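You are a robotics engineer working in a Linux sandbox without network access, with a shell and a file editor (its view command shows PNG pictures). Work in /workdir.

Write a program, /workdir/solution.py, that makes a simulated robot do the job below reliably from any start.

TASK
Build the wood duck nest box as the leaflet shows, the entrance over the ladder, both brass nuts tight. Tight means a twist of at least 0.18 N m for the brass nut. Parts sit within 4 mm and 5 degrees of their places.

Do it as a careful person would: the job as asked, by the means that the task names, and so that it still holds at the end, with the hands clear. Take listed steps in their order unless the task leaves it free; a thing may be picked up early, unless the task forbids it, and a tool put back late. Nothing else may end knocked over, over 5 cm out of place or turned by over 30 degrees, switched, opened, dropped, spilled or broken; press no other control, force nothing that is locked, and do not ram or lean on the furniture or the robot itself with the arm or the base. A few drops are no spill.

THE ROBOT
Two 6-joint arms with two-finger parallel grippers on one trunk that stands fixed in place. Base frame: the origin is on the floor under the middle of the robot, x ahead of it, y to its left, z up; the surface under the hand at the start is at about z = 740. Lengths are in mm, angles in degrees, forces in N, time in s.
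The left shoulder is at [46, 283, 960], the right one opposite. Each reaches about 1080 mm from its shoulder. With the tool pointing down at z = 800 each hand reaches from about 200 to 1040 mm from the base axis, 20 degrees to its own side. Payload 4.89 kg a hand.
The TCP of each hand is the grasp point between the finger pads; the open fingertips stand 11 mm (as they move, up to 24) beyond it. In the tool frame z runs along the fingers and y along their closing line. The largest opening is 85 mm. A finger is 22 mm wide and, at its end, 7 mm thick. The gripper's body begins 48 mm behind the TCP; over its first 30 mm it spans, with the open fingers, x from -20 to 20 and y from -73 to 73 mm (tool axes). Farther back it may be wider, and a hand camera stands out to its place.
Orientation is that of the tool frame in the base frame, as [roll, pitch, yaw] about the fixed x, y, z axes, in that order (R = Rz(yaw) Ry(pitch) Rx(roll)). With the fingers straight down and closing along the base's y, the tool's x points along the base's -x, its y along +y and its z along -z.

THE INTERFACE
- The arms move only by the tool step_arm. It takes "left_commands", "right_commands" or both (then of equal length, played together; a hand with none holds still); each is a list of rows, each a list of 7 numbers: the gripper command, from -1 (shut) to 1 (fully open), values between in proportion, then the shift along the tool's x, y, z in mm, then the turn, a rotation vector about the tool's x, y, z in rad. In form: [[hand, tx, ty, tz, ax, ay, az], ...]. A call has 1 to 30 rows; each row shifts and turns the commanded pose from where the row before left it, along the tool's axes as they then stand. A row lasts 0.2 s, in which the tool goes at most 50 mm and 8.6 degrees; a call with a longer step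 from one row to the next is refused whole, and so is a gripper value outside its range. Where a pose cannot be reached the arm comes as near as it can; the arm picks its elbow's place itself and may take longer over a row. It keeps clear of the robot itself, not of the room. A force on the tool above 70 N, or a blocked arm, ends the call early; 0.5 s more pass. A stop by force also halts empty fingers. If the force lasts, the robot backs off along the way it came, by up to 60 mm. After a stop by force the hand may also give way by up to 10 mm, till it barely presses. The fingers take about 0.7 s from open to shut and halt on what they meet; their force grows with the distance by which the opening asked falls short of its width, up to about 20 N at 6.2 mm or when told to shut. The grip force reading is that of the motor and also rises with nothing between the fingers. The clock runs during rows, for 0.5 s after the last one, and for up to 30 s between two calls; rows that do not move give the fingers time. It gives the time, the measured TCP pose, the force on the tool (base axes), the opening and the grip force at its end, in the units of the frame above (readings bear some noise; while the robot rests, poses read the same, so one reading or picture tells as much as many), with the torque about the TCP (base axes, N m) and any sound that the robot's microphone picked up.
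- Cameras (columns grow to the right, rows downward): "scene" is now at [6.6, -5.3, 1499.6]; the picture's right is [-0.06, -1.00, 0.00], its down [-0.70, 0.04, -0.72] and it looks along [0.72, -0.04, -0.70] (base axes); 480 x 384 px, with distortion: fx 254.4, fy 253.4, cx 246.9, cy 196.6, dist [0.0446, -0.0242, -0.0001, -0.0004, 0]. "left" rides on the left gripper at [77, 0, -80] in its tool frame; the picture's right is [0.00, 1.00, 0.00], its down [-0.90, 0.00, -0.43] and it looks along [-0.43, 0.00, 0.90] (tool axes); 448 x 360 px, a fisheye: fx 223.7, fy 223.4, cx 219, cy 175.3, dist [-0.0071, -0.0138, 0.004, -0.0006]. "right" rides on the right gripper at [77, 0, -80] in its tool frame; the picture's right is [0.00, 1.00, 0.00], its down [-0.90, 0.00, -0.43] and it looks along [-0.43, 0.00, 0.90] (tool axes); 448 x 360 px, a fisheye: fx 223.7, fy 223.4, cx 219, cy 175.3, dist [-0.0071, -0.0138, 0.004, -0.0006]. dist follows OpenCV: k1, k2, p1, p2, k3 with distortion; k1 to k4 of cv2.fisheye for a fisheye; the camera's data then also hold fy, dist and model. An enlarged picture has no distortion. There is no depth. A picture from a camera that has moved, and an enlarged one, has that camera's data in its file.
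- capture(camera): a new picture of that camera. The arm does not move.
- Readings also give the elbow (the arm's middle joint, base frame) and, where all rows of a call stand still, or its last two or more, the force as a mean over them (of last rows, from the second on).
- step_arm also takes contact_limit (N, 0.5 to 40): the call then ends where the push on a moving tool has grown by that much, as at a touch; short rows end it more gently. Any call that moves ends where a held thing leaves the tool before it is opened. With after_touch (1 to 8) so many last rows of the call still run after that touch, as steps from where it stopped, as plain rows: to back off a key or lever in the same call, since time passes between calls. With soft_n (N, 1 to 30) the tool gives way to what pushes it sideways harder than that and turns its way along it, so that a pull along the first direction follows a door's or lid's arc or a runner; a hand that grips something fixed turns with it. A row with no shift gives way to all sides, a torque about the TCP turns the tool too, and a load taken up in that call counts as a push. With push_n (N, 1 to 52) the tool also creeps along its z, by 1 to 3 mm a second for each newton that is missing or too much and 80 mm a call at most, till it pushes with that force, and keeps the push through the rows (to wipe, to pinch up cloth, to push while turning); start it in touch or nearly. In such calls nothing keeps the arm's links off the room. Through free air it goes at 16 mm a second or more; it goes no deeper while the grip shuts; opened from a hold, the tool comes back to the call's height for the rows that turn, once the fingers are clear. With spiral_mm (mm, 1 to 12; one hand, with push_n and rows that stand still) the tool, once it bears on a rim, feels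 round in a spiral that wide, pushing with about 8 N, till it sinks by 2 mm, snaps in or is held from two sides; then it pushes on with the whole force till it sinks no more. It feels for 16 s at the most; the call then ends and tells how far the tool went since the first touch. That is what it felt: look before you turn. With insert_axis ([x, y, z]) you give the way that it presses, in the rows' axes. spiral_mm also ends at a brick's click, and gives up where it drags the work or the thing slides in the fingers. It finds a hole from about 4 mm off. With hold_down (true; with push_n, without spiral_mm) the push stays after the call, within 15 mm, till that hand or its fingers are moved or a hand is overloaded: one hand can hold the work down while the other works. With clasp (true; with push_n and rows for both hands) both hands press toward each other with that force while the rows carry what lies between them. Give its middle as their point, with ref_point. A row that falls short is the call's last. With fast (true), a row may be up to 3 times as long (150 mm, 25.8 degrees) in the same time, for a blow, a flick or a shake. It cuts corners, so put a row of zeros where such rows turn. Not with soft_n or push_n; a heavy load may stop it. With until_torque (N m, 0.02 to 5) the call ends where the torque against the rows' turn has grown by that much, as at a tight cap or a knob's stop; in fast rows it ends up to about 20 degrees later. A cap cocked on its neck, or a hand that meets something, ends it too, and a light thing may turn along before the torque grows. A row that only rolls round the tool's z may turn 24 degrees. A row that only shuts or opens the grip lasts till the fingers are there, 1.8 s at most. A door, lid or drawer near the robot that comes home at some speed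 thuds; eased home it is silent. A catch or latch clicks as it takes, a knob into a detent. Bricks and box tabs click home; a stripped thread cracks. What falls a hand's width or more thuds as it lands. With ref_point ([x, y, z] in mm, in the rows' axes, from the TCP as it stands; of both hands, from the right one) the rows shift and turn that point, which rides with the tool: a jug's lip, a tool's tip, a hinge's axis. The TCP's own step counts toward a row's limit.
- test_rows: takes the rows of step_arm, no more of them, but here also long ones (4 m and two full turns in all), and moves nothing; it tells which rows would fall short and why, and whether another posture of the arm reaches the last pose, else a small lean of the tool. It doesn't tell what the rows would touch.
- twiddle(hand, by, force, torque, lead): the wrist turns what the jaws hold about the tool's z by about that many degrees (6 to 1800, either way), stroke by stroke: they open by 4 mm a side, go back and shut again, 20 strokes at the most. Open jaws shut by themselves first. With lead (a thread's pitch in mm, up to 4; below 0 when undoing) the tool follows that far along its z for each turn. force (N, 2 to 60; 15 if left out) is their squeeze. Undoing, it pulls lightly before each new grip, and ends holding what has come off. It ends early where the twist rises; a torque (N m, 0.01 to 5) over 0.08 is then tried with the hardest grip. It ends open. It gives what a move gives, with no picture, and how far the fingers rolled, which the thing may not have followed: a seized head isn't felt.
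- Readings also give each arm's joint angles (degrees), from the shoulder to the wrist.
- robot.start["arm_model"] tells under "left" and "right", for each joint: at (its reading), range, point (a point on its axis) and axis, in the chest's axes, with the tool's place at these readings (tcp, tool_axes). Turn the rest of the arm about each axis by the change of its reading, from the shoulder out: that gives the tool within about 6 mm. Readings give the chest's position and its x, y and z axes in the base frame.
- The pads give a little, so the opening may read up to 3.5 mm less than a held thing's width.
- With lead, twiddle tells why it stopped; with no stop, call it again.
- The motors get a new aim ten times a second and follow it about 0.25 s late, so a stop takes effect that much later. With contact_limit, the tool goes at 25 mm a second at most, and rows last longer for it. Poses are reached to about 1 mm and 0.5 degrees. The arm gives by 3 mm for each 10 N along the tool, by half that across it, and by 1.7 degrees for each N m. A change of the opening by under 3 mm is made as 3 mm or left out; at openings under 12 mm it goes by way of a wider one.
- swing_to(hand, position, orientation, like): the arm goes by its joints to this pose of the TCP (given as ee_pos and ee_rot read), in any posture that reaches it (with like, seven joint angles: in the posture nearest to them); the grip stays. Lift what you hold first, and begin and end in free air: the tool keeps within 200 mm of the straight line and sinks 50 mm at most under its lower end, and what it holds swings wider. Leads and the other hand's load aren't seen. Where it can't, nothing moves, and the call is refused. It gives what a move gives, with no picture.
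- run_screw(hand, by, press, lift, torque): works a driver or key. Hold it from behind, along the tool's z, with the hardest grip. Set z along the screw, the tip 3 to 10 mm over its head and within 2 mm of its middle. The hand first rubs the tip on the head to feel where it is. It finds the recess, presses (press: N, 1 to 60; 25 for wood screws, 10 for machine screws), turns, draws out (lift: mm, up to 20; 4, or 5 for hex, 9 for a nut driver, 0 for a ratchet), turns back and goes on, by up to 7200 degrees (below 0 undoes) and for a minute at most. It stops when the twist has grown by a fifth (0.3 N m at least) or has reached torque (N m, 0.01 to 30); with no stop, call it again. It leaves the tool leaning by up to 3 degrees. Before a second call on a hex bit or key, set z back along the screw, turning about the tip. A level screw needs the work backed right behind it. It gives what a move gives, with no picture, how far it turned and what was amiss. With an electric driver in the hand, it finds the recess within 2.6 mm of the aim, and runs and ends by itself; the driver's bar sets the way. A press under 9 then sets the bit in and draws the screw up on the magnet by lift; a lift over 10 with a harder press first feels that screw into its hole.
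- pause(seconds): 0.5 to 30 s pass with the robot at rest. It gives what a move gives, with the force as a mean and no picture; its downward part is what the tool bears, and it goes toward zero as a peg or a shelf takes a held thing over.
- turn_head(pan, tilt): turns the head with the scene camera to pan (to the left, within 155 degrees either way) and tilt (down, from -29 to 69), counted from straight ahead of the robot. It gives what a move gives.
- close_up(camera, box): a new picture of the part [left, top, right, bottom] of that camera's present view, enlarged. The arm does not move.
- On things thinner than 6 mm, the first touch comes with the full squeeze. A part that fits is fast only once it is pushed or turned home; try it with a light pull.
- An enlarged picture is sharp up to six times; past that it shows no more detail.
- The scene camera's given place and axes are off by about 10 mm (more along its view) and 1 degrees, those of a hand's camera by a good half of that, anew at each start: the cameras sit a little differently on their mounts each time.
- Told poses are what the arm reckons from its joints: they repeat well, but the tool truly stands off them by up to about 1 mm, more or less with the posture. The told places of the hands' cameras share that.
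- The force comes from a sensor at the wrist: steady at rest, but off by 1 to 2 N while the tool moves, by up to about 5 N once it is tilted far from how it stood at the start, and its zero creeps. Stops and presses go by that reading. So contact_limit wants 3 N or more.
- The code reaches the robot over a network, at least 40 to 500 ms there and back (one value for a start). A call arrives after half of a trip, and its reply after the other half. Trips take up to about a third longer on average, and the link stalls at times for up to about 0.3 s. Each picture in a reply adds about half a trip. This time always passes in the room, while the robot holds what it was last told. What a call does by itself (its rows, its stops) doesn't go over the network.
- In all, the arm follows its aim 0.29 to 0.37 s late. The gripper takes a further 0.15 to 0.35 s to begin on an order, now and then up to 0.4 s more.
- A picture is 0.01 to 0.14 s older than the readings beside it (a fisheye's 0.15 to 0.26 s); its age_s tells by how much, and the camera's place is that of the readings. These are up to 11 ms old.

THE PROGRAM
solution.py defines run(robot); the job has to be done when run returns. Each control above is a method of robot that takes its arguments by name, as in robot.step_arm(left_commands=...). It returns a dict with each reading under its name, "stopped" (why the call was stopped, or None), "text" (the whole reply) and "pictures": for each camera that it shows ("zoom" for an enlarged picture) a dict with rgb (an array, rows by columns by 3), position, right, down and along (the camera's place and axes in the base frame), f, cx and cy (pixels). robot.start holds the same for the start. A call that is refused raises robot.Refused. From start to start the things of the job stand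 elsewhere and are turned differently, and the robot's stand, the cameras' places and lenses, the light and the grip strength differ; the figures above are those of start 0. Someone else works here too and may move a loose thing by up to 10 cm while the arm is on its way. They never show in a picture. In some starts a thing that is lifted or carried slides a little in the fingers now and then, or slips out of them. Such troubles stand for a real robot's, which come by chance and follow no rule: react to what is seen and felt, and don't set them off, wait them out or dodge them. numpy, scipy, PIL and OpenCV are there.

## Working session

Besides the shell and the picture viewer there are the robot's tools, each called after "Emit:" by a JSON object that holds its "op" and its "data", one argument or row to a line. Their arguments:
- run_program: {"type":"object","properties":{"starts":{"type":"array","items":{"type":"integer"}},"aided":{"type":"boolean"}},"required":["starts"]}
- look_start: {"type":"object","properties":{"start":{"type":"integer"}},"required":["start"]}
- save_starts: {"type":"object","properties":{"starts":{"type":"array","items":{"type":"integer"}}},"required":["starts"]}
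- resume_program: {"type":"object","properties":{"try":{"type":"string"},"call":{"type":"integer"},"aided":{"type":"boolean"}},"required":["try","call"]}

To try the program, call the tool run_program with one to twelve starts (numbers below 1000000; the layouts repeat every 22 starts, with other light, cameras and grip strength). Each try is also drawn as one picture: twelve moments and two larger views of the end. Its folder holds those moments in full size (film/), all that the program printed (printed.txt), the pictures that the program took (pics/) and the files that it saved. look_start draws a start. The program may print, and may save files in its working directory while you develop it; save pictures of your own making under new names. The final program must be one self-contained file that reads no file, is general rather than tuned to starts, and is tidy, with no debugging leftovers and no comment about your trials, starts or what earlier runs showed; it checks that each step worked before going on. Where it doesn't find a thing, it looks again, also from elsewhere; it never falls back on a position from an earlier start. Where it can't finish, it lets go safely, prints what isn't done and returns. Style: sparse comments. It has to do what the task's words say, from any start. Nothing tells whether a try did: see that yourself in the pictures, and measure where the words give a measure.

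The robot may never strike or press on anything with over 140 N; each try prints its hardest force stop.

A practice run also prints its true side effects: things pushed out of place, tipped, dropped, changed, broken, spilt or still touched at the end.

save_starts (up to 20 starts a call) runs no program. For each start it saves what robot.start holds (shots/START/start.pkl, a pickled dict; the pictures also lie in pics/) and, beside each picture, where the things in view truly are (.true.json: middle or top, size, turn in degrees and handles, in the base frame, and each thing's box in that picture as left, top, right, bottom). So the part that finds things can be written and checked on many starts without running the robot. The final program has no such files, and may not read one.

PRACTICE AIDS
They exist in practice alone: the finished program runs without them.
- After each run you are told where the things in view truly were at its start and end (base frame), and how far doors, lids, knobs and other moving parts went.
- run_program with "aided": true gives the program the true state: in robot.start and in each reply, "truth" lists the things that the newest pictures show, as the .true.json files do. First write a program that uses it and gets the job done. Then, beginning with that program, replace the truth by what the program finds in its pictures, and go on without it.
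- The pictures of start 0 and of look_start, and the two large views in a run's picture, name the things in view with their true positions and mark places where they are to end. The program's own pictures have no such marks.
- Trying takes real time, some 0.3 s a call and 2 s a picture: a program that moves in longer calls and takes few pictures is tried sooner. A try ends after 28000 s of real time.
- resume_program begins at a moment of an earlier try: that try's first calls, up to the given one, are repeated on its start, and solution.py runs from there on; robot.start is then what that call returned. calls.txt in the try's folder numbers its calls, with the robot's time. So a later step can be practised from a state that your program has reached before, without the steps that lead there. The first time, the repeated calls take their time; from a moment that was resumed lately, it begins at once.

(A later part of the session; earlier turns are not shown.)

```bash
cd /workdir; grep -a -v "fit floor\|installed\|seat True\|twiddle\|SOUND" runs/029_start145/printed.txt | awk '/== 1 /,/== 2 /' | cut -c1-190 | sed 's/stopped in row.*//' | tail -22; echo; grep -a -B4 "missed" runs/029_start151/printed.txt | cut -c1-190;  grep -a -v "fit floor\|installed\|seat True\|twiddle\|SOUND" runs/029_start152/printed.txt | awk '/== 22 /,/ALL/' | cut -c1-190 | sed 's/stopped in row.*//' | head -40
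```

```text
  47    fit nut [-0.6 0.7 0.0 -0.0 -0.0 0.0] 0.99/141
  47   set down at [650.5 -549.6 740.0] 180 [0.00 0.00 1.00]
  50    fit ladder [0.2 0.2 -0.0 0.0 -0.0 0.3] 0.73/452
  52    step_arm left {'contact_limit': 6} [670.1 43.9 793.4] F [-0.3 2.6 -1.1] gap 66.5 -> CONTACT | 
the left hand missed the ladder: trying again
  60   SEEK ladder True spot [669 40 760] middle [664.4 25.5 749.1] -104 x [-0.24 -0.97 -0.00] z [-0.27 0.06 0.96]
  62    fit ladder [-0.1 -0.3 0.5 -0.3 -0.0 0.2] 0.58/661
  65   took ladder CLEAT_GRIPS left at [670.3 40.6 740.9] -104 [-0.26 0.06 0.96] grip [-17.5 3.1 39.7] [-0.00 -0.17 -0.98] off [-0.1 0.0 -0.2 0.3 0.1 -0.2] gap 30.0
  68    step_arm left {'contact_limit': 4} [700.5 92.0 790.8] F [-0.3 0.9 -0.9] gap 0.0 -> 
the ladder slipped out of the left hand: trying again
  75   SEEK ladder True spot [688 79 760] middle [679.3 68.4 756.1] -117 x [-0.45 -0.89 -0.08] z [-0.04 -0.07 1.00]
  77    fit ladder [1.1 0.9 -0.6 -0.1 -0.6 0.1] 0.74/437
  79    step_arm left {'contact_limit': 6} [681.7 70.6 777.5] F [-1.3 1.8 -0.3] gap 66.5 -> CONTACT | 
the left hand missed the ladder: trying again
  87   SEEK ladder True spot [687 82 760] middle [679.3 68.3 755.9] -117 x [-0.45 -0.89 -0.08] z [-0.05 -0.07 1.00]
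  89    fit ladder [0.7 1.0 0.2 -0.1 -0.1 -0.0] 0.75/420
  92   took ladder LADDER_GRIPS left at [687.4 82.0 748.4] -117 [-0.04 -0.07 1.00] grip [-19.3 0.0 25.2] [-0.71 0.00 -0.71] off [2.8 -0.0 -3.7 -0.5 0.3 -0.1] gap 50.2
  94    fit ladder [-1.1 0.9 1.1 -0.3 0.5 -0.3] 0.82/291
  96    fit ladder [-0.5 0.1 -0.0 -0.1 0.5 -0.1] 0.87/285
  98    step_arm left {'contact_limit': 6} [749.6 68.6 840.6] F [0.0 0.3 2.1] gap 50.2 -> CONTACT | 
 101    fit ladder [0.6 0.3 -0.5 0.0 -0.1 0.3] 0.90/309
 101 == 2 bringing the floor within reach  t=236 real=79923

   0 == 0 finding the parts  t=0 real=79471
  22 rack [741 334] -0 | rack [740 -336] -0 | floor [856 10] 85 | roof half [955 336] 86 | roof half [954 -339] 93 | batten [884 -562] 7 | ladder [665 15] -99 | leaflet [1158 130] 15 | nut [
  22 == 1 the ladder  t=50 real=79562
  25    fit nut [0.1 0.1 0.0 0.0 -0.0 0.0] 1.00/142
the left hand missed the nut: trying again
 366 == 22 the right nut  t=830 real=81112
 368    fit nut [0.5 0.1 0.6 -2.2 -1.4 -0.0] 0.17/163
the nut is not where it was: trying again
 374   SEEK nut True spot [890 -449 760] middle [878.3 -448.5 746.1] 125 x [-0.57 0.82 0.00] z [-0.00 -0.00 1.00]
 380   SEEK nut True spot [878 -448 747] middle [879.3 -449.0 748.5] -55 x [0.57 -0.82 0.01] z [0.02 0.00 -1.00]
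 382    fit nut [0.1 0.4 -0.8 -0.0 -1.1 -0.0] 0.78/210
 385   took nut BOSS_GRIPS right at [878.9 -449.4 755.4] -55 [0.01 0.02 -1.00] grip [11.9 6.9 -10.3] [-0.66 -0.38 0.64] off [-0.2 -0.0 0.1 0.1 -0.0 0.3] gap 26.4
 388    step_arm right {'contact_limit': 4} [884.6 -408.9 768.9] F [-0.7 1.4 0.7] gap 26.4 -> CONTACT | 
 391    fit nut [-0.1 -0.4 -0.1 2.3 4.6 0.0] 0.43/194
the nut is not where it was: trying again
 397   SEEK nut True spot [884 -399 760] middle [882.5 -392.1 753.0] -180 x [-0.50 -0.00 0.87] z [0.00 1.00 0.00]
 403   SEEK nut True spot [882 -391 753] middle [879.8 -392.2 752.8] -180 x [-0.50 -0.00 0.87] z [0.00 1.00 0.00]
 405    fit nut [-0.1 -0.2 -0.9 2.7 -5.7 -0.0] 0.87/155
 408   took nut NUT_GRIPS right at [879.7 -399.2 752.6] 169 [0.01 0.99 -0.11] grip [10.0 5.8 27.4] [-0.56 -0.32 -0.77] off [0.3 -0.0 -1.3 0.0 0.2 -0.0] gap 28.1
 411    step_arm right {'contact_limit': 4} [953.9 -318.4 767.7] F [-2.2 -1.8 -0.5] gap 28.1 -> CONTACT | 
 414    fit nut [0.1 1.4 0.0 -0.0 0.0 0.0] 0.95/149
 414   set down at [964.4 -312.0 740.0] 180 [0.00 0.00 1.00]
 416    fit nut [0.2 -0.6 0.0 -0.0 -0.0 -0.0] 0.99/141
 419   took nut UPRIGHT_GRIPS right at [964.1 -312.8 740.0] 180 [-0.00 -0.00 1.00] grip [0.0 0.0 25.9] [0.00 0.00 -1.00] off [-0.6 0.0 -0.3 -0.0 -0.1 -0.1] gap 28.1
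 421    fit nut [0.2 -0.2 -0.2 0.0 -1.2 0.0] 0.96/52
 423    step_arm right {'contact_limit': 6} [681.3 -35.1 1200.1] F [-0.3 -0.2 0.5] gap 28.1 -> CONTACT | 
 430 == 23 the left nut  t=1177 real=81981
 433    fit nut [0.5 -0.3 0.0 0.0 0.0 -0.0] 0.98/141
 436   took nut UPRIGHT_GRIPS left at [912.7 603.0 740.0] 37 [-0.00 0.00 1.00] grip [0.0 0.0 25.9] [0.00 0.00 -1.00] off [0.3 -0.0 -0.4 -0.2 0.0 -0.0] gap 26.4
 438    fit nut [0.8 0.2 -0.1 -0.0 -0.3 -0.0] 0.94/50
 440    step_arm left {'contact_limit': 6} [679.7 158.9 1207.4] F [-1.0 0.2 1.1] gap 26.4 -> CONTACT | 
 441    step_arm left {'push_n': 8, 'spiral_mm': 4} [681.6 157.9 1200.2] F [-0.4 0.6 5.6] gap 26.4 -> 
PADDING---------------------------------------------------------------------------------------------------------------------------------------------------------------------------------------
 449 ALL DONE
```

```bash
cd /workdir; ls; wc -l src/*.py; cat dev/build.sh; ls runs | tail -15
```

```text
dev
final_v1.py
pics
runs
shots
solution.py
src
src_bak_0340
src_bak_0900
src_bak_1130
src_bak_1230
src_bak_1350
start0
    95 src/a_geometry.py
   183 src/b_shapes.py
   267 src/c_vision.py
   163 src/d_finding.py
   175 src/d_seek.py
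   146 src/e_arms.py
   175 src/f_rig.py
   107 src/g_grips.py
   303 src/h_bench.py
   479 src/i_job.py
  2093 total
#!/bin/bash
cd /workdir; python - <<'PY'
import re,glob
s=''.join(open(f).read() for f in sorted(glob.glob('src/[a-y]_*.py')))
s=re.sub(r'\n+(# -{20,})',r'\n\n\n\1',s)
compile(s,'solution.py','exec'); open('solution.py','w').write(s); print(s.count('\n'),'lines')
PY
028_start141
028_start20
028_start21
029_start132
029_start142
029_start143
029_start144
029_start145
029_start146
029_start147
029_start148
029_start149
029_start150
029_start151
029_start152
```

```bash
cd /workdir; cat src/h_bench.py
```

```text
# ---------------------------------------------------------------- the workbench

class Missing(Failed):
    """The part is not where it was seen."""


class Blocked(Failed):
    """The hands can't get at the part."""


class GiveUp(Failed):
    """Trying again is of no use."""


class Unseen(GiveUp):
    """The part shows nowhere."""


class Bench(Rig):
    """Finds, picks up and puts down the things on the table."""

    def __init__(self, robot):
        super().__init__(robot)
        self.lane, self.area, self.racks, self.ajar = None, None, {}, {}

    def parts(self, kind):
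        return [b for b in self.things if b.kind is kind]

    def park(self, hand):
        home = shift(480, 620 * SIDE[hand], 1130) @ DOWN
        if apart(self.tool(hand), home)[0] > 10:
            self.go(hand, home)

    def call_up(self, hand):
        self.park(HANDS[hand == "left"])

    # -- looking round

    def survey(self):
        self.things = [Body("kit", solid(400, 900, 0, 170), shift(950, 0, TABLE))]
        for hand in HANDS:
            self.park(hand)
        scene = self.look("scene")
        racks = Body("racks", together(full_rack(s).at(shift(y=s * RACK_SIDE)) for s in (1, -1)), shift(740, 0, TABLE))
        sweep(scene, racks, x=steps(120, 4), y=steps(260, 4), yaw=steps(1.5, 1.5))
        sweep(scene, racks, x=steps(48, 4), y=steps(48, 4), z=steps(32, 8), yaw=steps(3, 1))
        fit([scene], {racks: [10, 10, 10, 1, 1, 1]})
        self.lane = shift(*racks.pose[:2, 3], TABLE)
        views = []
        for hand in HANDS:
            views += self.survey_rack(hand)
        racks.pose = self.lane = shift(*np.mean([self.racks[h].pose[:3, 3] for h in HANDS], axis=0))
        x, y = self.lane[:2, 3]
        zooms = [self.look_at("scene", apply(self.lane, rectangle(250, 230, 40).edges[:, 0] + (60, side, 0)))
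                 for side in (0, 400, -400)]
        if calibrate(zooms, racks, [0.3, 0.3, 0, 0, 0, 0]):
            views += zooms
        learn_grey(zooms, (x - 140, x + 460, y - 600, y + 600))
        hand = HANDS[int(y < 0)]
        self.go(hand, flat(x - 10, y, 1100, -90 * SIDE[hand]) @ DOWN)
        views.append(self.look(hand, WIDE))
        self.things = [b for h in HANDS for b in [self.racks[h]] + self.racks[h].boards]
        self.area = x - 180, x + 510, y - 660, y + 660
        self.locate(views, FLOOR, ROOF, ROOF, BATTEN, LADDER)
        self.area = find_table([scene], (x - 340, x + 760, y - 850, y + 850), self.things)
        leaflet = find_leaflet([scene], (x + 160, x + 700, *self.area[2:]), self.things)
        self.things += [leaflet] if leaflet else []
        self.locate(views, NUT, NUT)

    def locate(self, views, *kinds):
        hand_views = [view for view in views if view.camera.name in HANDS]
        for kind in kinds:
            body = find(views, self.area, kind, self.things) or find(hand_views, self.area, kind, self.things)
            self.things.append(body or self.search(Body.of(kind, self.lane), self.lane))

    def survey_rack(self, hand):
        """Measures a rack with that hand's camera, and the camera's mount with it."""
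        side, views = SIDE[hand], []
        stations = ((-40, 260, 390, -90, 0, 0), (20, 335, 310, 0, 10, 10), (-20, 470, 390, 85, 0, 0))
        for back in (0, 45):
            for x, y, z, yaw, tilt, margin in stations:
                self.go(hand, self.lane @ flat(x - back, side * y, z + back, side * yaw) @ rot("y", tilt) @ DOWN)
                views.append(self.look(hand, [99 + margin, 20, 339 - margin, 220]))
            rack = self.racks[hand] = Body("rack", full_rack(side), self.lane @ shift(y=side * RACK_SIDE))
            if calibrate(views, rack, [20, 20, 0, 0, 0, 1]):
                break
        else:
            raise Failed(f"the {hand} rack was not found")
        self.park(hand)
        x, y = self.lane[:2, 3]
        learn_grey(views, (x - 140, x + 460, y - 600, y + 600))
        kinds = [ENTRANCE if hand == "left" else BOARD] + [BOARD] * 5 + [TOP_BOARD]
        rack.shape, rack.boards = RACK, [Body.of(kind, rack.pose @ slot(side, k)) for k, kind in enumerate(kinds)]
        return views

    def viewpoint(self, spot, used):
        """A hand and a pose from which its camera sees the spot, away from the places used; or None."""
        ray = unit(CAMERA[:3, :3] @ (0, -0.3, 1))
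        turns = [rot("z", yaw) @ rot("y", tilt) @ DOWN for yaw in range(0, 360, 30) for tilt in (0, 15, 35, -20, -45)]
        tools = np.array([shift(*spot) @ turn @ shift(*(-CAMERA[:3, 3] - away * ray))
                          for turn in turns for away in (380, 290)])
        eyes = (tools @ CAMERA)[:, :3, 3]
        worse = (sum((np.linalg.norm(eyes - eye, axis=1) < 150) * 10.0 for eye in used) - eyes[:, 2] / 50
                 + (first_hit(eyes, spot - eyes, self.things) < 0.75) * 12.0)
        costs = {hand: self.access(hand, tools, 0, 85, self.obstacles(), 25) + worse for hand in HANDS}
        hand = min(HANDS, key=lambda h: costs[h].min() + (apart(self.tool(h), shift(*spot))[0]) / 300)
        return (hand, tools[costs[hand].argmin()]) if np.isfinite(costs[hand].min()) else None

    def look_round(self, spot, used, closely=False):
        views = []
        for _ in range(3):
            chosen = self.viewpoint(spot, used)
            if chosen:
                hand, pose = chosen
                used.append((pose @ CAMERA)[:3, 3])
                with contextlib.suppress(Failed):
                    self.call_up(hand)
                    self.go(hand, pose)
                    views.append(self.look_at(hand, spot + 35 * FRAME) if closely else self.look(hand, WIDE))
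        return views

    def search(self, body, around):
        """Looks for the body in one place after another, beginning where it is expected."""
        others = [b for b in self.things if b is not body]
        near, _, right, left = self.area
        spots = [(x, y) for x in (near + 150, near + 430) for y in np.linspace(right + 150, left - 150, 4)]
        spots.sort(key=lambda spot: np.linalg.norm(spot - around[:2, 3]))
        used = []
        for x, y in [around[:2, 3]] * 2 + spots:
            ground = 2000 - min(first_hit(np.array([x, y, 2000]), -UP[None], others)[0], 2000 - TABLE)
            spot = np.array([x, y, ground + 20])
            views = self.look_round(spot, used)
            found = views and seek(views, body, others, self.area, spot)
            if found and body.kind is NUT:
                spot = apply(body.pose, body.centre)
                views = self.look_round(spot, [], closely=True)
                found = views and seek(views, body, others, self.area, spot, closely=True)
            if found:
                return body
        raise Unseen(f"the {body.name} was not found")

    # -- choosing a grip

    def access(self, hand, tools, rise, gap, obstacles, margin=2.5):
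        """The cost of working at these tool poses and rising from them; inf where the arm can't."""
        way = np.array([raised(tools, z) for z in np.linspace(0, rise, 1 + math.ceil(rise / 30))]
                       + [tools @ shift(z=-min(rise, HOVER))])
        room = self.arms[hand].joints(way)[1].min(0)
        cost, ok = np.full(len(tools), np.inf), (room > 5) & (tools[:, 2, 2] < -0.25)
        if ok.any():
            free = self.clearance(hand, way[:, ok].reshape(-1, 4, 4), gap, obstacles).reshape(len(way), -1).min(0)
            bulk, fingers = self.bulk(hand, tools[ok], gap), len(fingers_shape(gap).poses)
            height = (bulk.centre - bulk.extent())[..., 2] - TABLE
            free = np.minimum(free, height[:, :-fingers].min(1) - 5) * (height.min(1) > 0)
            cost[ok] = np.where(free > margin, 12 / room[ok] + 12 / np.maximum(free, 1), np.inf)
        for pose in self.shunned:
            near = np.linalg.norm(way[..., :3, 3] - pose[:3, 3], axis=-1).min(0) < 30
            cost += 8 * (near & ((tools[:, :3, :3] * pose[:3, :3]).sum((1, 2)) > 2.9))
        return cost + 2.5 * (1 + tools[:, 2, 2]) + 12 * np.maximum(tools[:, 2, 2] + 0.7, 0)

    def plans(self, body, grips, goals, lift=HOVER, drop=HOVER, margin=2.5):
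        """For each goal that the body can be carried to, the cost and the best plan."""
        obstacles, goals, best = self.obstacles([body, self.table]), np.reshape(goals, (-1, 4, 4)), {}
        for hand in HANDS:
            costs = grips.costs + self.access(hand, body.pose @ grips.poses, lift, grips.opening, obstacles, margin)
            pairs = np.argwhere((goals[:, 2, :3] @ grips.poses[:, :3, 2].T < -0.25) & (costs < np.inf))
            ends, holds = np.random.default_rng(0).permutation(pairs)[:9000].T
            totals = costs[holds] + self.access(hand, goals[ends] @ grips.poses[holds], drop, grips.opening, obstacles)
            for cost, end, hold in zip(totals, ends, holds):
                if cost < best.get(end, [np.inf])[0]:
                    best[end] = cost, Plan(hand, grips, grips.poses[hold], goals[end])
        return list(best.values())

    def plan(self, body, grips, goals, lift=HOVER, drop=HOVER):
        """The best way to carry the body to one of the goals, or None."""
        return min(self.plans(body, grips, goals, lift, drop), key=lambda option: option[0], default=(0, None))[1]

    def free_spots(self, body, half, area, yaws, cell):
        """Poses on the table at which such an outline lies well clear of all but the body, the roomiest first."""
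        near, far, right, left = self.area
        poses = np.array([flat(*p, yaw) for p in grid(area, TABLE, cell).reshape(-1, 3) for yaw in yaws])
        room = Boxes.of(solid(*np.add(half, 12), 0, 100), poses)
        low, high = (room.centre - room.extent())[:, 0], (room.centre + room.extent())[:, 0]
        free = np.min([room.distance(self.obstacles([body, self.table])), low[:, 0] - near, far - high[:, 0],
                       low[:, 1] - right, left - high[:, 1]], axis=0)
        return [poses[k] for k in np.argsort(-free.round(-1), kind="stable") if free[k] > 3]

    def places(self, body, attitudes):
        """Free places on the near part of the table for the body in these attitudes, with its turns."""
        half = np.abs(apply(attitudes[0], body.shape.edges)).max((0, 1))[:2]
        near, _, right, left = self.area
        area = near + 80, 1000, right + 80, left - 60
        spots = self.free_spots(body, half, area, range(0, body.kind.period or 30, 30), 40)
        return [spot @ rot("z", turn) @ attitude for spot in spots[::len(spots) // 150 + 1]
                for turn in range(0, 360, body.kind.period or 90) for attitude in attitudes]

    # -- handling

    def confirm(self, hand, body):
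        """Measures the body from where the hand stands."""
        view, start = self.look_at(hand, apply(body.pose, body.shape.edges.reshape(-1, 3))), body.pose
        spread = [3, 3, 0, 0, 0, 1.5 * (body.kind is not NUT)] if body.level else adrift(body, 1)
        share, count = fit([view], {body: spread}, self.things, reach=4)[body]
        if share < (0.36 if body.kind is FLOOR else 0.55) or count < 12:
            body.pose = start
            raise Missing(f"the {body.name} is not where it was")

    def take(self, body, plan):
        hand, grips = plan.hand, plan.grips
        hover = inv(body.pose) @ raised(body.pose @ plan.grip, HOVER)
        way = Boxes.of(fingers_shape(grips.opening), between(hover, plan.grip, 18))
        room = way.distance(Boxes.of(body.shape, np.eye(4)))
        if room[0] < (grips.opening - grips.width) / 2 + 1 or room.min() < room[-1] - 0.5:
            hover = plan.grip @ shift(z=-HOVER)
        self.call_up(hand)
        self.go(hand, body.pose @ hover, grips.opening)
        self.confirm(hand, body)
        target = body.pose @ plan.grip
        self.line(hand, body.pose @ between(hover, plan.grip, [0.4])[0], 15)
        self.line(hand, target, 10, rest=1, contact_limit=6)
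        if self.tool(hand)[2, 3] > target[2, 3] + 3 or abs(self.grip(hand, 0) - grips.width + 1) > 3.5:
            self.shunned.append(target)
            self.grip(hand, grips.opening)
            self.line(hand, body.pose @ hover)
            raise Missing(f"the {hand} hand missed the {body.name}")
        grip = inv(body.pose) @ self.tool(hand)
        grip[:3, 3] += grip[:3, 1] * ((plan.grip[:3, 3] - grip[:3, 3]) @ grip[:3, 1])
        self.held[hand], self.ajar[hand] = (body, grip), grips.opening

    def measure(self, hand):
        """Measures how the part lies in the fingers, where it may have slid or turned; gives the view."""
        (body, grip), view, tool = self.held[hand], self.look(hand, WHOLE), self.tool(hand)
        others, merit = [b for b in self.things if b is not body], 0.3
        held = Body(body.name, body.shape.at(inv(grip)), tool)
        slid = dict(x=steps(14, 2), z=steps(18, 2), pitch=steps(12, 2))
        swung = dict(roll=steps(14, 2), pitch=steps(36, 3), yaw=steps(14, 2))
        for ranges in ({}, slid, swung):
            held.pose = tool
            if ranges:
                sweep(view, held, others, **ranges)
            share = fit([view], {held: [2, 0.7, 2, 0.6, 2, 0.6]}, others, reach=4)[held][0]
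            if share > merit:
                body.pose, merit = held.pose @ inv(grip), share + 0.08
            if share > (0.6 if body.kind is NUT else 0.75):
                break
        self.held[hand] = body, inv(body.pose) @ tool
        return view

    def release(self, hand, away=None):
        self.held[hand] = None
        self.grip(hand, self.ajar[hand])
        self.line(hand, self.tool(hand) @ shift(z=-HOVER) if away is None else away, 20, rest=1)

    def set_down(self, hand, goal):
        """Stands or lays the held part at the goal."""
        body = self.held[hand][0]
        unsure = body.kind.colour == "cedar"
        self.line(hand, raised(self.tool(hand), HOVER), 15, rest=1)
        if unsure:
            self.measure(hand)
        self.go(hand, shift(z=35) @ goal @ self.held[hand][1])
        if unsure:
            self.measure(hand)
            self.line(hand, shift(z=15) @ goal @ self.held[hand][1], 10, rest=1)
        self.line(hand, shift(z=-2) @ goal @ self.held[hand][1], 10, contact_limit=4)
        self.release(hand, raised(self.tool(hand), HOVER))
        body.pose = goal
        body.face_up()
        self.confirm(hand, body)

    def put_down(self, hand):
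        """Gets rid of what the hand holds, on a free place of the table."""
        body, grip = self.held[hand]
        if body.kind is FLOOR:
            body.pose = levelled(body.pose, TABLE)
            return self.release(hand)
        goals = np.array(self.places(body, either_side_up(body.kind))).reshape(-1, 4, 4)
        costs = self.access(hand, goals @ grip, HOVER, self.ajar[hand], self.obstacles([body, self.table]))
        if not np.isfinite(costs).any():
            raise Failed(f"there is no room to put the {body.name} down")
        return self.set_down(hand, goals[costs.argmin()])

    def persist(self, body, action):
        """Does the action; after a mishap frees the hands, finds the body anew and begins again."""
        self.shunned, tries = [], 9
        while tries > 0:
            rest, mishap = body.pose, None
            try:
                for hand in HANDS:
                    if self.held[hand]:
                        self.put_down(hand)
                return action()
            except GiveUp:
                raise
            except Failed as trouble:
                print(f"{trouble}: trying again")
                mishap, tries = trouble, tries - (3 if isinstance(trouble, Blocked) else 1)
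            if not any(self.held.values()):
                around, body.pose = body.pose, rest if isinstance(mishap, Lost) else body.pose
                self.search(body, around)
        raise GiveUp(f"the {body.name} could not be handled")
```

```bash
cd /workdir; cat src/i_job.py
```

```text
# ---------------------------------------------------------------- the job

TIGHT = 0.3  # N m
LEAD_IN = 5.0  # height over the batten at which a nut meets the thread


def either_way(place):
    return [place, place @ rot("z", 180)]


class Job(Bench):
    """The box's axes are the floor's: the ladder and the entrance are on its +y side."""

    def __init__(self, robot):
        super().__init__(robot)
        self.box, self.nearer, self.nuts, self.studs = None, None, {}, {}

    def steps(self):
        yield "finding the parts", self.begin
        yield "the ladder", self.ladder
        yield "bringing the floor within reach", lambda: self.slide(self.site())
        yield "standing the ladder upright", self.plumb
        yield "bringing the roof within reach", self.gather
        for layer in range(3):
            for hand in ("left", "right"):
                name = "front" if hand == "left" else "back"
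                yield f"{name} wall {layer + 1}", functools.partial(self.wall, hand, layer)
            for hand in ("right", "left"):
                yield f"a side wall {layer + 1}", functools.partial(self.side_wall, hand, layer)
        for hand in HANDS:
            yield f"the {hand} top board", functools.partial(self.top_board, hand)
        for side in (1, -1):
            yield "a roof half", functools.partial(self.roof, side)
        yield "the batten", self.batten
        for hand in ("right", "left"):
            yield f"the {hand} nut", functools.partial(self.nut, hand)

    # -- making room

    def begin(self):
        self.survey()
        self.box, = self.parts(FLOOR)
        self.nearer = HANDS[int(self.lane[1, 3] < 0)]
        self.nuts = dict(zip(HANDS, sorted(self.parts(NUT), key=lambda nut: -nut.pose[1, 3])))

    def put_aside(self, hand):
        """Takes a nut out of the lane, to lie beyond the rack on the side of the arm that will screw it on."""
        nut, y = self.nuts[hand], self.lane[1, 3]
        stud = apply(self.site(), (0, SIDE[hand] * WALL, 0))

        def plan():
            for side in np.copysign(1, stud[1]) * np.array([1, -1]):
                bounds = sorted(y + side * d for d in (520, 640))
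                spots = self.free_spots(nut, NUT.half, (self.area[0] + 50, 900, *bounds), [0], 8)[:4]
                goals = np.reshape([spot @ rot("z", yaw) for spot in spots for yaw in (0, 90, 180, 270)], (-1, 4, 4))
                chosen = self.plan(nut, NUT_GRIPS, goals) or self.plan(nut, BOSS_GRIPS, goals @ OVERTURNED)
                if chosen:
                    return chosen
            return None

        def attempt():
            if abs(nut.pose[1, 3] - y) < 250:
                chosen = self.with_room(plan) or self.bring_near(nut, plan)
                self.take(nut, chosen)
                self.set_down(chosen.hand, chosen.goal)

        try:
            self.persist(nut, attempt)
        except Unseen as why:
            print(f"{why}: it may show once the racks are empty")
            self.things.remove(nut)
        except GiveUp as why:
            print(f"{why}: it stays where it lies for now")

    def with_room(self, plan):
        """Gives the plan, or None; where there is none, first slides the floor to where there is one."""
        chosen, start = plan(), self.box.pose
        if chosen:
            return chosen
        poses = [self.lane @ flat(x, y, 0, yaw) for x in (120, 160, 200, 240) for y in (0, -30, 30)
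                 for yaw in (0, 90, -90, 180)]
        for pose in sorted(poses, key=lambda p: np.dot(apart(start, p), (1, 2))):
            self.box.pose = pose
            chosen = plan()
            self.box.pose = start
            if chosen and self.slideway(pose) is not None:
                self.slide(pose)
                return plan()
        return None

    def slideway(self, goal):
        """Poses by which the floor can slide to the goal, or None."""
        start = self.box.pose
        turn = wrap(yaw_of(goal) - yaw_of(start))
        yaws = yaw_of(start) + np.linspace(0, turn, 2 + int(abs(turn) / 6))
        spots = apply(self.lane, grid((-80, 330, -100, 101), 0, 10))
        poses = np.array([rot("z", yaw) for yaw in yaws]) + np.zeros(spots.shape[:2] + (1, 1, 1))
        poses[..., :3, 3] = spots[:, :, None]
        obstacles = self.obstacles([self.box, self.table])
        free = np.array([Boxes.of(solid(125, 125, 0, 74), row.reshape(-1, 4, 4)).distance(obstacles) for row in poses])
        free = free.reshape(poses.shape[:3])
        cells, poses, free = np.argwhere(free > 3), poses[free > 3], free[free > 3]
        tree = cKDTree(cells)
        graph = tree.sparse_distance_matrix(tree, 1.8, output_type="coo_matrix")
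        graph.data *= 1 + (14 / free[graph.col]) ** 2
        first, last = (int((np.linalg.norm(poses[:, :2, 3] - M[:2, 3], axis=1) + 15 * np.abs(cells[:, 2] - k)).argmin())
                       for M, k in ((start, 0), (goal, len(yaws) - 1)))
        nodes = shortest(graph, first, last)
        if nodes is None or apart(poses[first], start)[0] > 25 or apart(poses[last], goal)[0] > 25:
            return None
        way = np.c_[poses[nodes, :3, 3], yaws[cells[nodes, 2]]]
        way = np.r_[[[*start[:3, 3], yaws[0]]], way, [[*goal[:3, 3], yaws[-1]]]]
        for _ in range(3):
            way[1:-1] = (way[:-2] + way[1:-1] + way[2:]) / 3
        return np.array([flat(*pose) for pose in way])

    def haul(self, path):
        """The grip that takes the floor furthest along the path, and the poses that it covers."""
        own, obstacles = Boxes.of(self.box.shape, np.eye(4)), self.obstacles([self.box, self.table])
        options, opening = [], FLOOR_GRIPS.opening
        for hand in HANDS:
            costs = FLOOR_GRIPS.costs + self.access(hand, path[0] @ FLOOR_GRIPS.poses, HOVER, opening, obstacles)
            for grip, cost in zip(FLOOR_GRIPS.poses[costs < np.inf], costs[costs < np.inf]):
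                tools = path @ grip
                room = np.minimum(*(self.arms[hand].joints(shift(z=z) @ tools)[1] for z in (0, HOVER)))
                options.append((np.r_[room > 5, False].argmin() - 1.5 * cost, hand, grip, cost, room))
        best, merit = None, -np.inf
        for hope, hand, grip, cost, room in sorted(options, key=lambda option: -option[0]):
            if hope <= merit:
                break
            bulk = self.bulk(hand, path @ grip, opening)
            clear = (room > 5) & (bulk.distance(obstacles) > 8) & (bulk.within(path).distance(own) > 6)
            count = np.r_[clear, False].argmin()
            if count > 1 and count - 1.5 * cost > merit:
                best, merit = Plan(hand, FLOOR_GRIPS, grip, path[:count]), count - 1.5 * cost
        return best

    def slide(self, goal):
        def attempt():
            path = self.slideway(goal)
            plan = None if path is None else self.haul(path)
            if plan is None:
                raise Failed("the floor can't be slid into place")
            self.take(self.box, plan)
            stopped = self.play(plan.hand, paced(plan.goal @ self.held[plan.hand][1], 14, 4), rest=1)
            self.put_down(plan.hand)
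            if stopped:
                raise Missing("the floor was held up")
            self.confirm(plan.hand, self.box)

        for _ in range(8):
            distance, angle = apart(self.box.pose, goal)
            if distance < 7 and angle < 3:
                return
            self.persist(self.box, attempt)
        raise Failed("the floor does not follow the hand")

    def site(self):
        y = self.lane[1, 3]
        return flat(self.area[0] + 115, y - np.clip(0.4 * y, 0, 36), TABLE, 0)

    def bring_near(self, body, plan):
        """Gives the plan; where there is none, first lays or stands the body where there is one."""
        for _ in range(6):
            chosen = plan()
            if chosen:
                return chosen
            standing = functools.partial(self.relay, body, either_side_up(body.kind), plan)
            relay = standing()
            if not relay and body.kind.colour in ("cedar", "brass"):
                relay = self.relay(body, tipped(body.kind), standing)
            if relay:
                self.take(body, relay)
                self.set_down(relay.hand, relay.goal)
            else:
                self.draw(body)
        raise Failed(f"the {body.name} can't be brought to its place")

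    def relay(self, body, attitudes, plan):
        """A way to put the body down at a place from which the plan works, or None."""
        start, goals, tried = body.pose, self.places(body, attitudes), set()
        if body.kind is NUT and not self.parts(ROOF):
            goals += [self.box.pose @ flat(-105, 0, RIDGE + 12, yaw) for yaw in range(0, 360, 60)]
        options = [option for grips in HOLDS[body.name] for option in self.plans(body, grips, goals, margin=1)]
        for _, relay in sorted(options, key=lambda option: option[0] + apart(option[1].goal, self.lane)[0] / 150):
            spot = (*relay.goal[:2, 3].round(), round(yaw_of(relay.goal)) % (body.kind.period or 1))
            if spot in tried or len(tried) >= 60:
                continue
            tried.add(spot)
            body.pose = relay.goal
            body.face_up()
            works, body.pose = plan(), start
            ends = raised(start @ relay.grip, HOVER), shift(z=35) @ relay.goal @ relay.grip
            if works and self.route(relay.hand, *ends, relay.grips.width, (body, relay.grip), self.obstacles([body])):
                return relay
        return None

    def ease(self, body, obstacles):
        """The cost of getting hold of the body, or at least of pressing on it."""
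        costs = [grips.costs + self.access(hand, body.pose @ grips.poses, HOVER, grips.opening, obstacles)
                 for hand in HANDS for grips in HOLDS[body.name] + [presses(body)]]
        return np.concatenate(costs).min(initial=np.inf)

    def gather(self):
        """Draws out the parts that the finished box would put out of reach."""
        boards = [board for rack in self.racks.values() for board in rack.boards]
        tower = Boxes.of(solid(125, 125, 0, RIDGE + STUD), self.box.pose)

        def attempt(body):
            for _ in range(3):
                later = Boxes.join([self.obstacles([body, self.table] + boards), tower])
                if self.ease(body, later) < np.inf or self.ease(body, self.obstacles([body, self.table])) == np.inf:
                    return
                self.draw(body, later)

        for part in self.parts(ROOF) + self.parts(BATTEN):
            self.persist(part, functools.partial(attempt, part))

    def draw(self, body, later=None):
        """Presses on a flat part and draws it to where it is easier to get at, now or among the later obstacles."""
        obstacles, touches, best = self.obstacles([body, self.table]), presses(body), (np.inf,)
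        tools = body.pose @ touches.poses
        first = {hand: touches.costs + self.access(hand, tools, 30, touches.opening, obstacles) for hand in HANDS}
        for x, y in itertools.product(range(0, -161, -40), range(-200, 201, 50)):
            way = between(np.eye(4), shift(x, y), 8)
            free = Boxes.of(body.shape, way @ body.pose).distance(obstacles)
            if math.hypot(x, y) < 30 or free.min() < min(free[0] - 0.5, 12) or free[-1] < 12:
                continue
            after = min(self.ease(body.at(way[-1] @ body.pose), later or obstacles), 40) + (math.hypot(x, y) + x) / 80
            for hand in HANDS:
                total = after + first[hand] + np.max(
                    [self.access(hand, M @ tools, 30, touches.opening, obstacles) for M in way[2::2]], axis=0)
                if total.min(initial=np.inf) < best[0]:
                    best = total.min(), hand, touches.poses[total.argmin()], way[-1]
        if best[0] == np.inf:
            raise Blocked(f"the {body.name} is out of reach")
        _, hand, touch, move = best
        self.call_up(hand)
        self.go(hand, shift(z=30) @ body.pose @ touch, touches.opening)
        self.confirm(hand, body)
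        self.line(hand, shift(z=-6) @ body.pose @ touch, 10, contact_limit=5)
        self.press(hand, 8)
        self.line(hand, move @ self.tool(hand), 6, push_n=8, insert_axis=self.downward(hand))
        body.pose = move @ body.pose
        self.line(hand, shift(z=30) @ self.tool(hand), 20)
        self.line(hand, shift(z=30) @ body.pose @ touch, 20, rest=1)
        self.confirm(hand, body)

    # -- building

    def downward(self, hand):
        return [float(v) for v in -self.tool(hand)[2, :3]]

    def press(self, hand, force, **options):
        return self.play(hand, [self.tool(hand)], rest=3, push_n=force, insert_axis=self.downward(hand), **options)

    def sight(self, view):
        """Where the box shows in the view; its known place follows while it is bare, or if it has been moved."""
        others = [b for b in self.things if b is not self.box]

        def fitted(start, extent=0):
            shown = self.box.at(self.box.pose @ start)
            if extent:
                sweep(view, shown, others, x=steps(extent, 3), y=steps(extent, 3), yaw=steps(3, 3))
            return *fit([view], {shown: [2, 2, 0, 0, 0, 0.7]}, others, reach=4)[shown], shown.pose

        share, count, pose = found = fitted(np.eye(4))
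        if share < 0.6 and count > 150:
            elsewhere = [fitted(shift(x, y), 36) for x in (-70, 0, 70) for y in (-70, 0, 70)]
            better = [option for option in elsewhere if option[0] > max(0.6, share + 0.15) and option[1] > 150]
            share, count, pose = max(better, key=lambda option: (option[0] - 0.45) * option[1], default=found)
        moved = np.dot(apart(pose, self.box.pose), (1, 2)) > 4.5
        if share > 0.6 and count > 150 and moved or share > 0.5 and self.box.shape is FLOOR.shape:
            self.box.pose = pose
        return pose if (share > 0.45 or count < 150) and apart(pose, self.box.pose)[0] < 3 else self.box.pose

    def seat(self, hand, goal, entry, spiral):
        """Lowers the held part from the height where it enters; tells whether it went home."""
        body, grip = self.held[hand]
        self.line(hand, shift(z=entry + 6) @ goal @ grip, 10, rest=1)
        self.line(hand, shift(z=-5) @ goal @ grip, 10, contact_limit=6)
        home = goal[2, 3] + min(6, entry / 2)
        if body.pose[2, 3] > home:
            self.press(hand, 8, spiral_mm=spiral)
        elif body.pose[2, 3] > goal[2, 3] + 2.5:
            self.press(hand, 8)
        if body.pose[2, 3] > home:
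            return False
        body.pose = shift(z=goal[2, 3] - body.pose[2, 3]) @ body.pose
        self.held[hand] = body, inv(body.pose) @ self.tool(hand)
        return True

    def fit_in(self, hand, place, entry, lift, aside):
        """Carries the held part beside its place, measures both and lowers it home."""
        body = self.held[hand][0]
        for trust, spiral in ((1 if body.kind is NUT else 0.5, 4), (1, 6), (0, 8), (0.5, 10)):
            known, over = self.box.pose, shift(*aside) @ self.box.pose @ place
            self.go(hand, over @ self.held[hand][1], by=[raised(self.tool(hand), lift)])
            shown = self.sight(self.measure(hand))
            goal = between(self.box.pose, shown, [trust])[0] @ place
            if apart(known, self.box.pose)[0] < 12 and self.seat(hand, goal, entry, spiral):
                return
            lift = max(over[2, 3] - body.pose[2, 3], 0)
        raise Failed(f"the {body.name} does not go home")

    def offset(self, body, places):
        """The place that the body sits in and how it lies off it (box axes), or None."""
        pose = inv(self.box.pose) @ body.pose
        place = min(places, key=lambda p: apart(p, pose)[1])
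        middle = apply(place, body.centre)
        off = pose @ inv(place)
        moved = apply(off, middle) - middle
        if np.linalg.norm(moved / (5, 5, 3.5)) > (2 if body.kind is LADDER else 1) or apart(place, pose)[1] > 5:
            return None
        return place, shift(*middle) @ flat(*moved[:2], 0, yaw_of(off)) @ shift(*-middle)

    def install(self, body, places, entry, lift=HOVER, aside=(0, 0)):
        """Makes the body part of the box, in one of the places (box axes); gives how it lies off that."""
        def plan():
            carry = [self.box.pose @ p for p in places], lift, max(entry + 15, HOVER)
            chosen = self.plan(body, HOLDS[body.name][0], *carry)
            return self.plan(body, RUNG_GRIPS, *carry) if body.kind is LADDER and not chosen else chosen

        def attempt():
            if self.offset(body, places):
                return
            chosen = (self.with_room(plan) if body.kind is LADDER else None) or self.bring_near(body, plan)
            hand, place = chosen.hand, inv(self.box.pose) @ chosen.goal
            self.take(body, chosen)
            self.fit_in(hand, place, entry, lift, (*aside, entry + 15))
            self.release(hand)
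            view = self.look(hand, WHOLE)
            for spread, reach in (([1.5, 1.5, 0.7, 0.5, 0.3, 0.5], 4), (adrift(body), 8)):
                if fit([view], {body: spread}, self.things, reach)[body][0] > 0.55 and self.offset(body, places):
                    return
            raise Missing(f"the {body.name} is not seen in its place")

        self.persist(body, attempt)
        place, off = self.offset(body, places)
        self.things.remove(body)
        self.box.shape += body.shape.at(place if body.kind is LADDER else off @ place)
        return off

    def ladder(self):
        for hand in sorted(HANDS, key=lambda h: abs(self.nuts[h].pose[1, 3] - self.lane[1, 3])):
            self.put_aside(hand)
        self.install(self.parts(LADDER)[0], [place @ ON_END for place in either_way(FOOT)], 25)

    def plumb(self):
        """The ladder can come to rest leaning in its socket; a pinch across its top rights it."""
        plan = self.plan(self.box, PLUMB_GRIPS, [self.box.pose])
        if plan is None:
            raise Failed("the ladder's top is out of reach")
        hand, self.ajar[plan.hand] = plan.hand, PLUMB_GRIPS.opening
        self.call_up(hand)
        self.go(hand, shift(z=HOVER) @ self.box.pose @ plan.grip, PLUMB_GRIPS.opening)
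        for _ in range(6):
            view, floor = self.look(hand, WHOLE), Body.of(FLOOR, self.box.pose)
            ladder = Body("ladder", STANDING, floor.pose @ FOOT)
            sweep(view, ladder, [floor], roll=steps(5, 0.5))
            found = fit([view], {ladder: [1, 1, 0, 2, 0.3, 0.5], floor: [2, 2, 0, 0, 0, 1]}, reach=3)
            if found[floor][0] > 0.6:
                self.box.pose = between(self.box.pose, floor.pose, [0.5])[0]
            middle = apply(inv(floor.pose @ FOOT) @ ladder.pose, 100 * UP)
            if found[ladder][0] > 0.5 and abs(middle[1]) < 2.2:
                return
            if not self.line(hand, floor.pose @ plan.grip, 10, rest=1, contact_limit=4):
                self.grip(hand, 0)
                self.grip(hand, PLUMB_GRIPS.width + 4)
            self.release(hand)
        raise Failed("the ladder does not stand upright")

    def next_board(self, hand, kind, place, lift, aside):
        """Installs a board from that hand's rack; one that has fallen among the others may have to wait."""
        racks = self.racks[hand].boards + self.racks[HANDS[hand == "left"]].boards
        boards = [board for board in racks if board in self.things and board.kind is kind]
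        for board in boards:
            try:
                return self.install(board, either_way(place), 55, lift, aside)
            except GiveUp as why:
                if board.level or board is boards[-1]:
                    raise
                print(f"{why}: another one goes first")

    def wall(self, hand, layer):
        kind = ENTRANCE if (hand, layer) == ("left", 2) else BOARD
        place = shift(0, SIDE[hand] * WALL, PLATE + layer * HEIGHT)
        self.next_board(hand, kind, place, HEIGHT + 15, (0, 18 * SIDE[hand]))

    def side_wall(self, hand, layer):
        place = flat(WALL if hand == self.nearer else -WALL, 0, PLATE + (layer + 0.5) * HEIGHT, 90)
        self.next_board(hand, BOARD, place, HEIGHT + 15, (-18, 0))

    def top_board(self, hand):
        place = shift(0, SIDE[hand] * WALL, PLATE + 3 * HEIGHT)
        off = self.next_board(hand, TOP_BOARD, place, 70, (0, 18 * SIDE[hand]))
        self.studs[hand] = (off @ place)[:2, 3]

    def onto_pegs(self, body, place, entry, aside=(0, 0)):
        """Installs a part where the top boards truly stand, and learns from it where their studs are."""
        front, back = self.studs["left"], self.studs["right"]
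        crown = flat(*(front + back) / 2, 0, math.degrees(math.atan2(back[0] - front[0], front[1] - back[1])))
        off = self.install(body, either_way(crown @ place), entry, HOVER, aside)
        for hand in HANDS:
            self.studs[hand] = (self.studs[hand] + (off @ crown @ shift(y=SIDE[hand] * WALL))[:2, 3]) / 2

    def roof(self, side):
        half = max(self.parts(ROOF), key=lambda roof: SIDE[self.nearer] * roof.pose[1, 3])
        self.onto_pegs(half, flat(side * DOWEL, 0, RIDGE, 90), 18, (10 * side, 0))

    def batten(self):
        self.onto_pegs(self.parts(BATTEN)[0], flat(0, 0, RIDGE + 12, 90), 25)

    def nut(self, side):
        nut, thread = self.nuts[side], shift(*self.studs[side], RIDGE + 24 + LEAD_IN)
        if nut not in self.things:
            self.things.append(self.search(nut, nut.pose))

        def plan():
            goals = [self.box.pose @ thread @ rot("z", yaw) for yaw in range(0, 360, 60)]
            return self.plan(nut, UPRIGHT_GRIPS, goals, drop=16)

        def attempt():
            chosen = self.bring_near(nut, plan)
            hand, place, tool = chosen.hand, inv(self.box.pose) @ chosen.goal, chosen.goal @ chosen.grip
            inward = unit((self.arms[hand].base - tool[:3, 3]) * (1, 1, 0))
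            self.take(nut, chosen)
            self.fit_in(hand, place, 8, HOVER, 8 * inward - 26 * tool[:3, 0] + 20 * UP)
            self.tighten(hand, chosen.grip)

        self.persist(nut, attempt)
        self.things.remove(nut)
        self.box.shape += nut.shape.at(shift(z=-LEAD_IN) @ thread)

    def tighten(self, hand, grip):
        """Takes a fresh grip on the nut that sits on its stud, and runs it down."""
        nut, self.held[hand] = self.held[hand][0], None
        self.grip(hand, self.ajar[hand])
        self.line(hand, levelled(nut.pose, nut.pose[2, 3]) @ grip, 10, rest=1, contact_limit=4)
        turned, tight = 0, False
        for _ in range(6):
            tight = "torque asked" in str(self.call("twiddle", hand=hand, by=1800, lead=1, torque=TIGHT))
            turned += self.state.get("fingers rolled", 0)
            if tight or self.gap(hand) < 10:
                break
        cocked = tight and turned < 720
        if cocked:
            self.call("twiddle", hand=hand, by=-turned - 180, lead=-1)
        self.release(hand, shift(z=22) @ self.tool(hand))
        if cocked or not tight:
            raise Missing("the nut did not run down its thread")

    def clear_hands(self):
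        for hand in HANDS:
            with contextlib.suppress(Failed):
                if self.held[hand]:
                    self.put_down(hand)
            with contextlib.suppress(Failed):
                if self.held[hand]:
                    self.line(hand, shift(z=TABLE - self.tool(hand)[2, 3]) @ self.tool(hand), 10, contact_limit=4)
                    self.release(hand)
            with contextlib.suppress(Failed):
                self.park(hand)


def run(robot):
    job = Job(robot)
    to_do = list(job.steps())
    try:
        while to_do:
            to_do[0][1]()
            to_do.pop(0)
    except Exception as why:
        print(f"Stopped: {why}. Not done: {', '.join(name for name, _ in to_do)}.")
    else:
        print("The nest box is built and both nuts are tight.")
    job.clear_hands()
```

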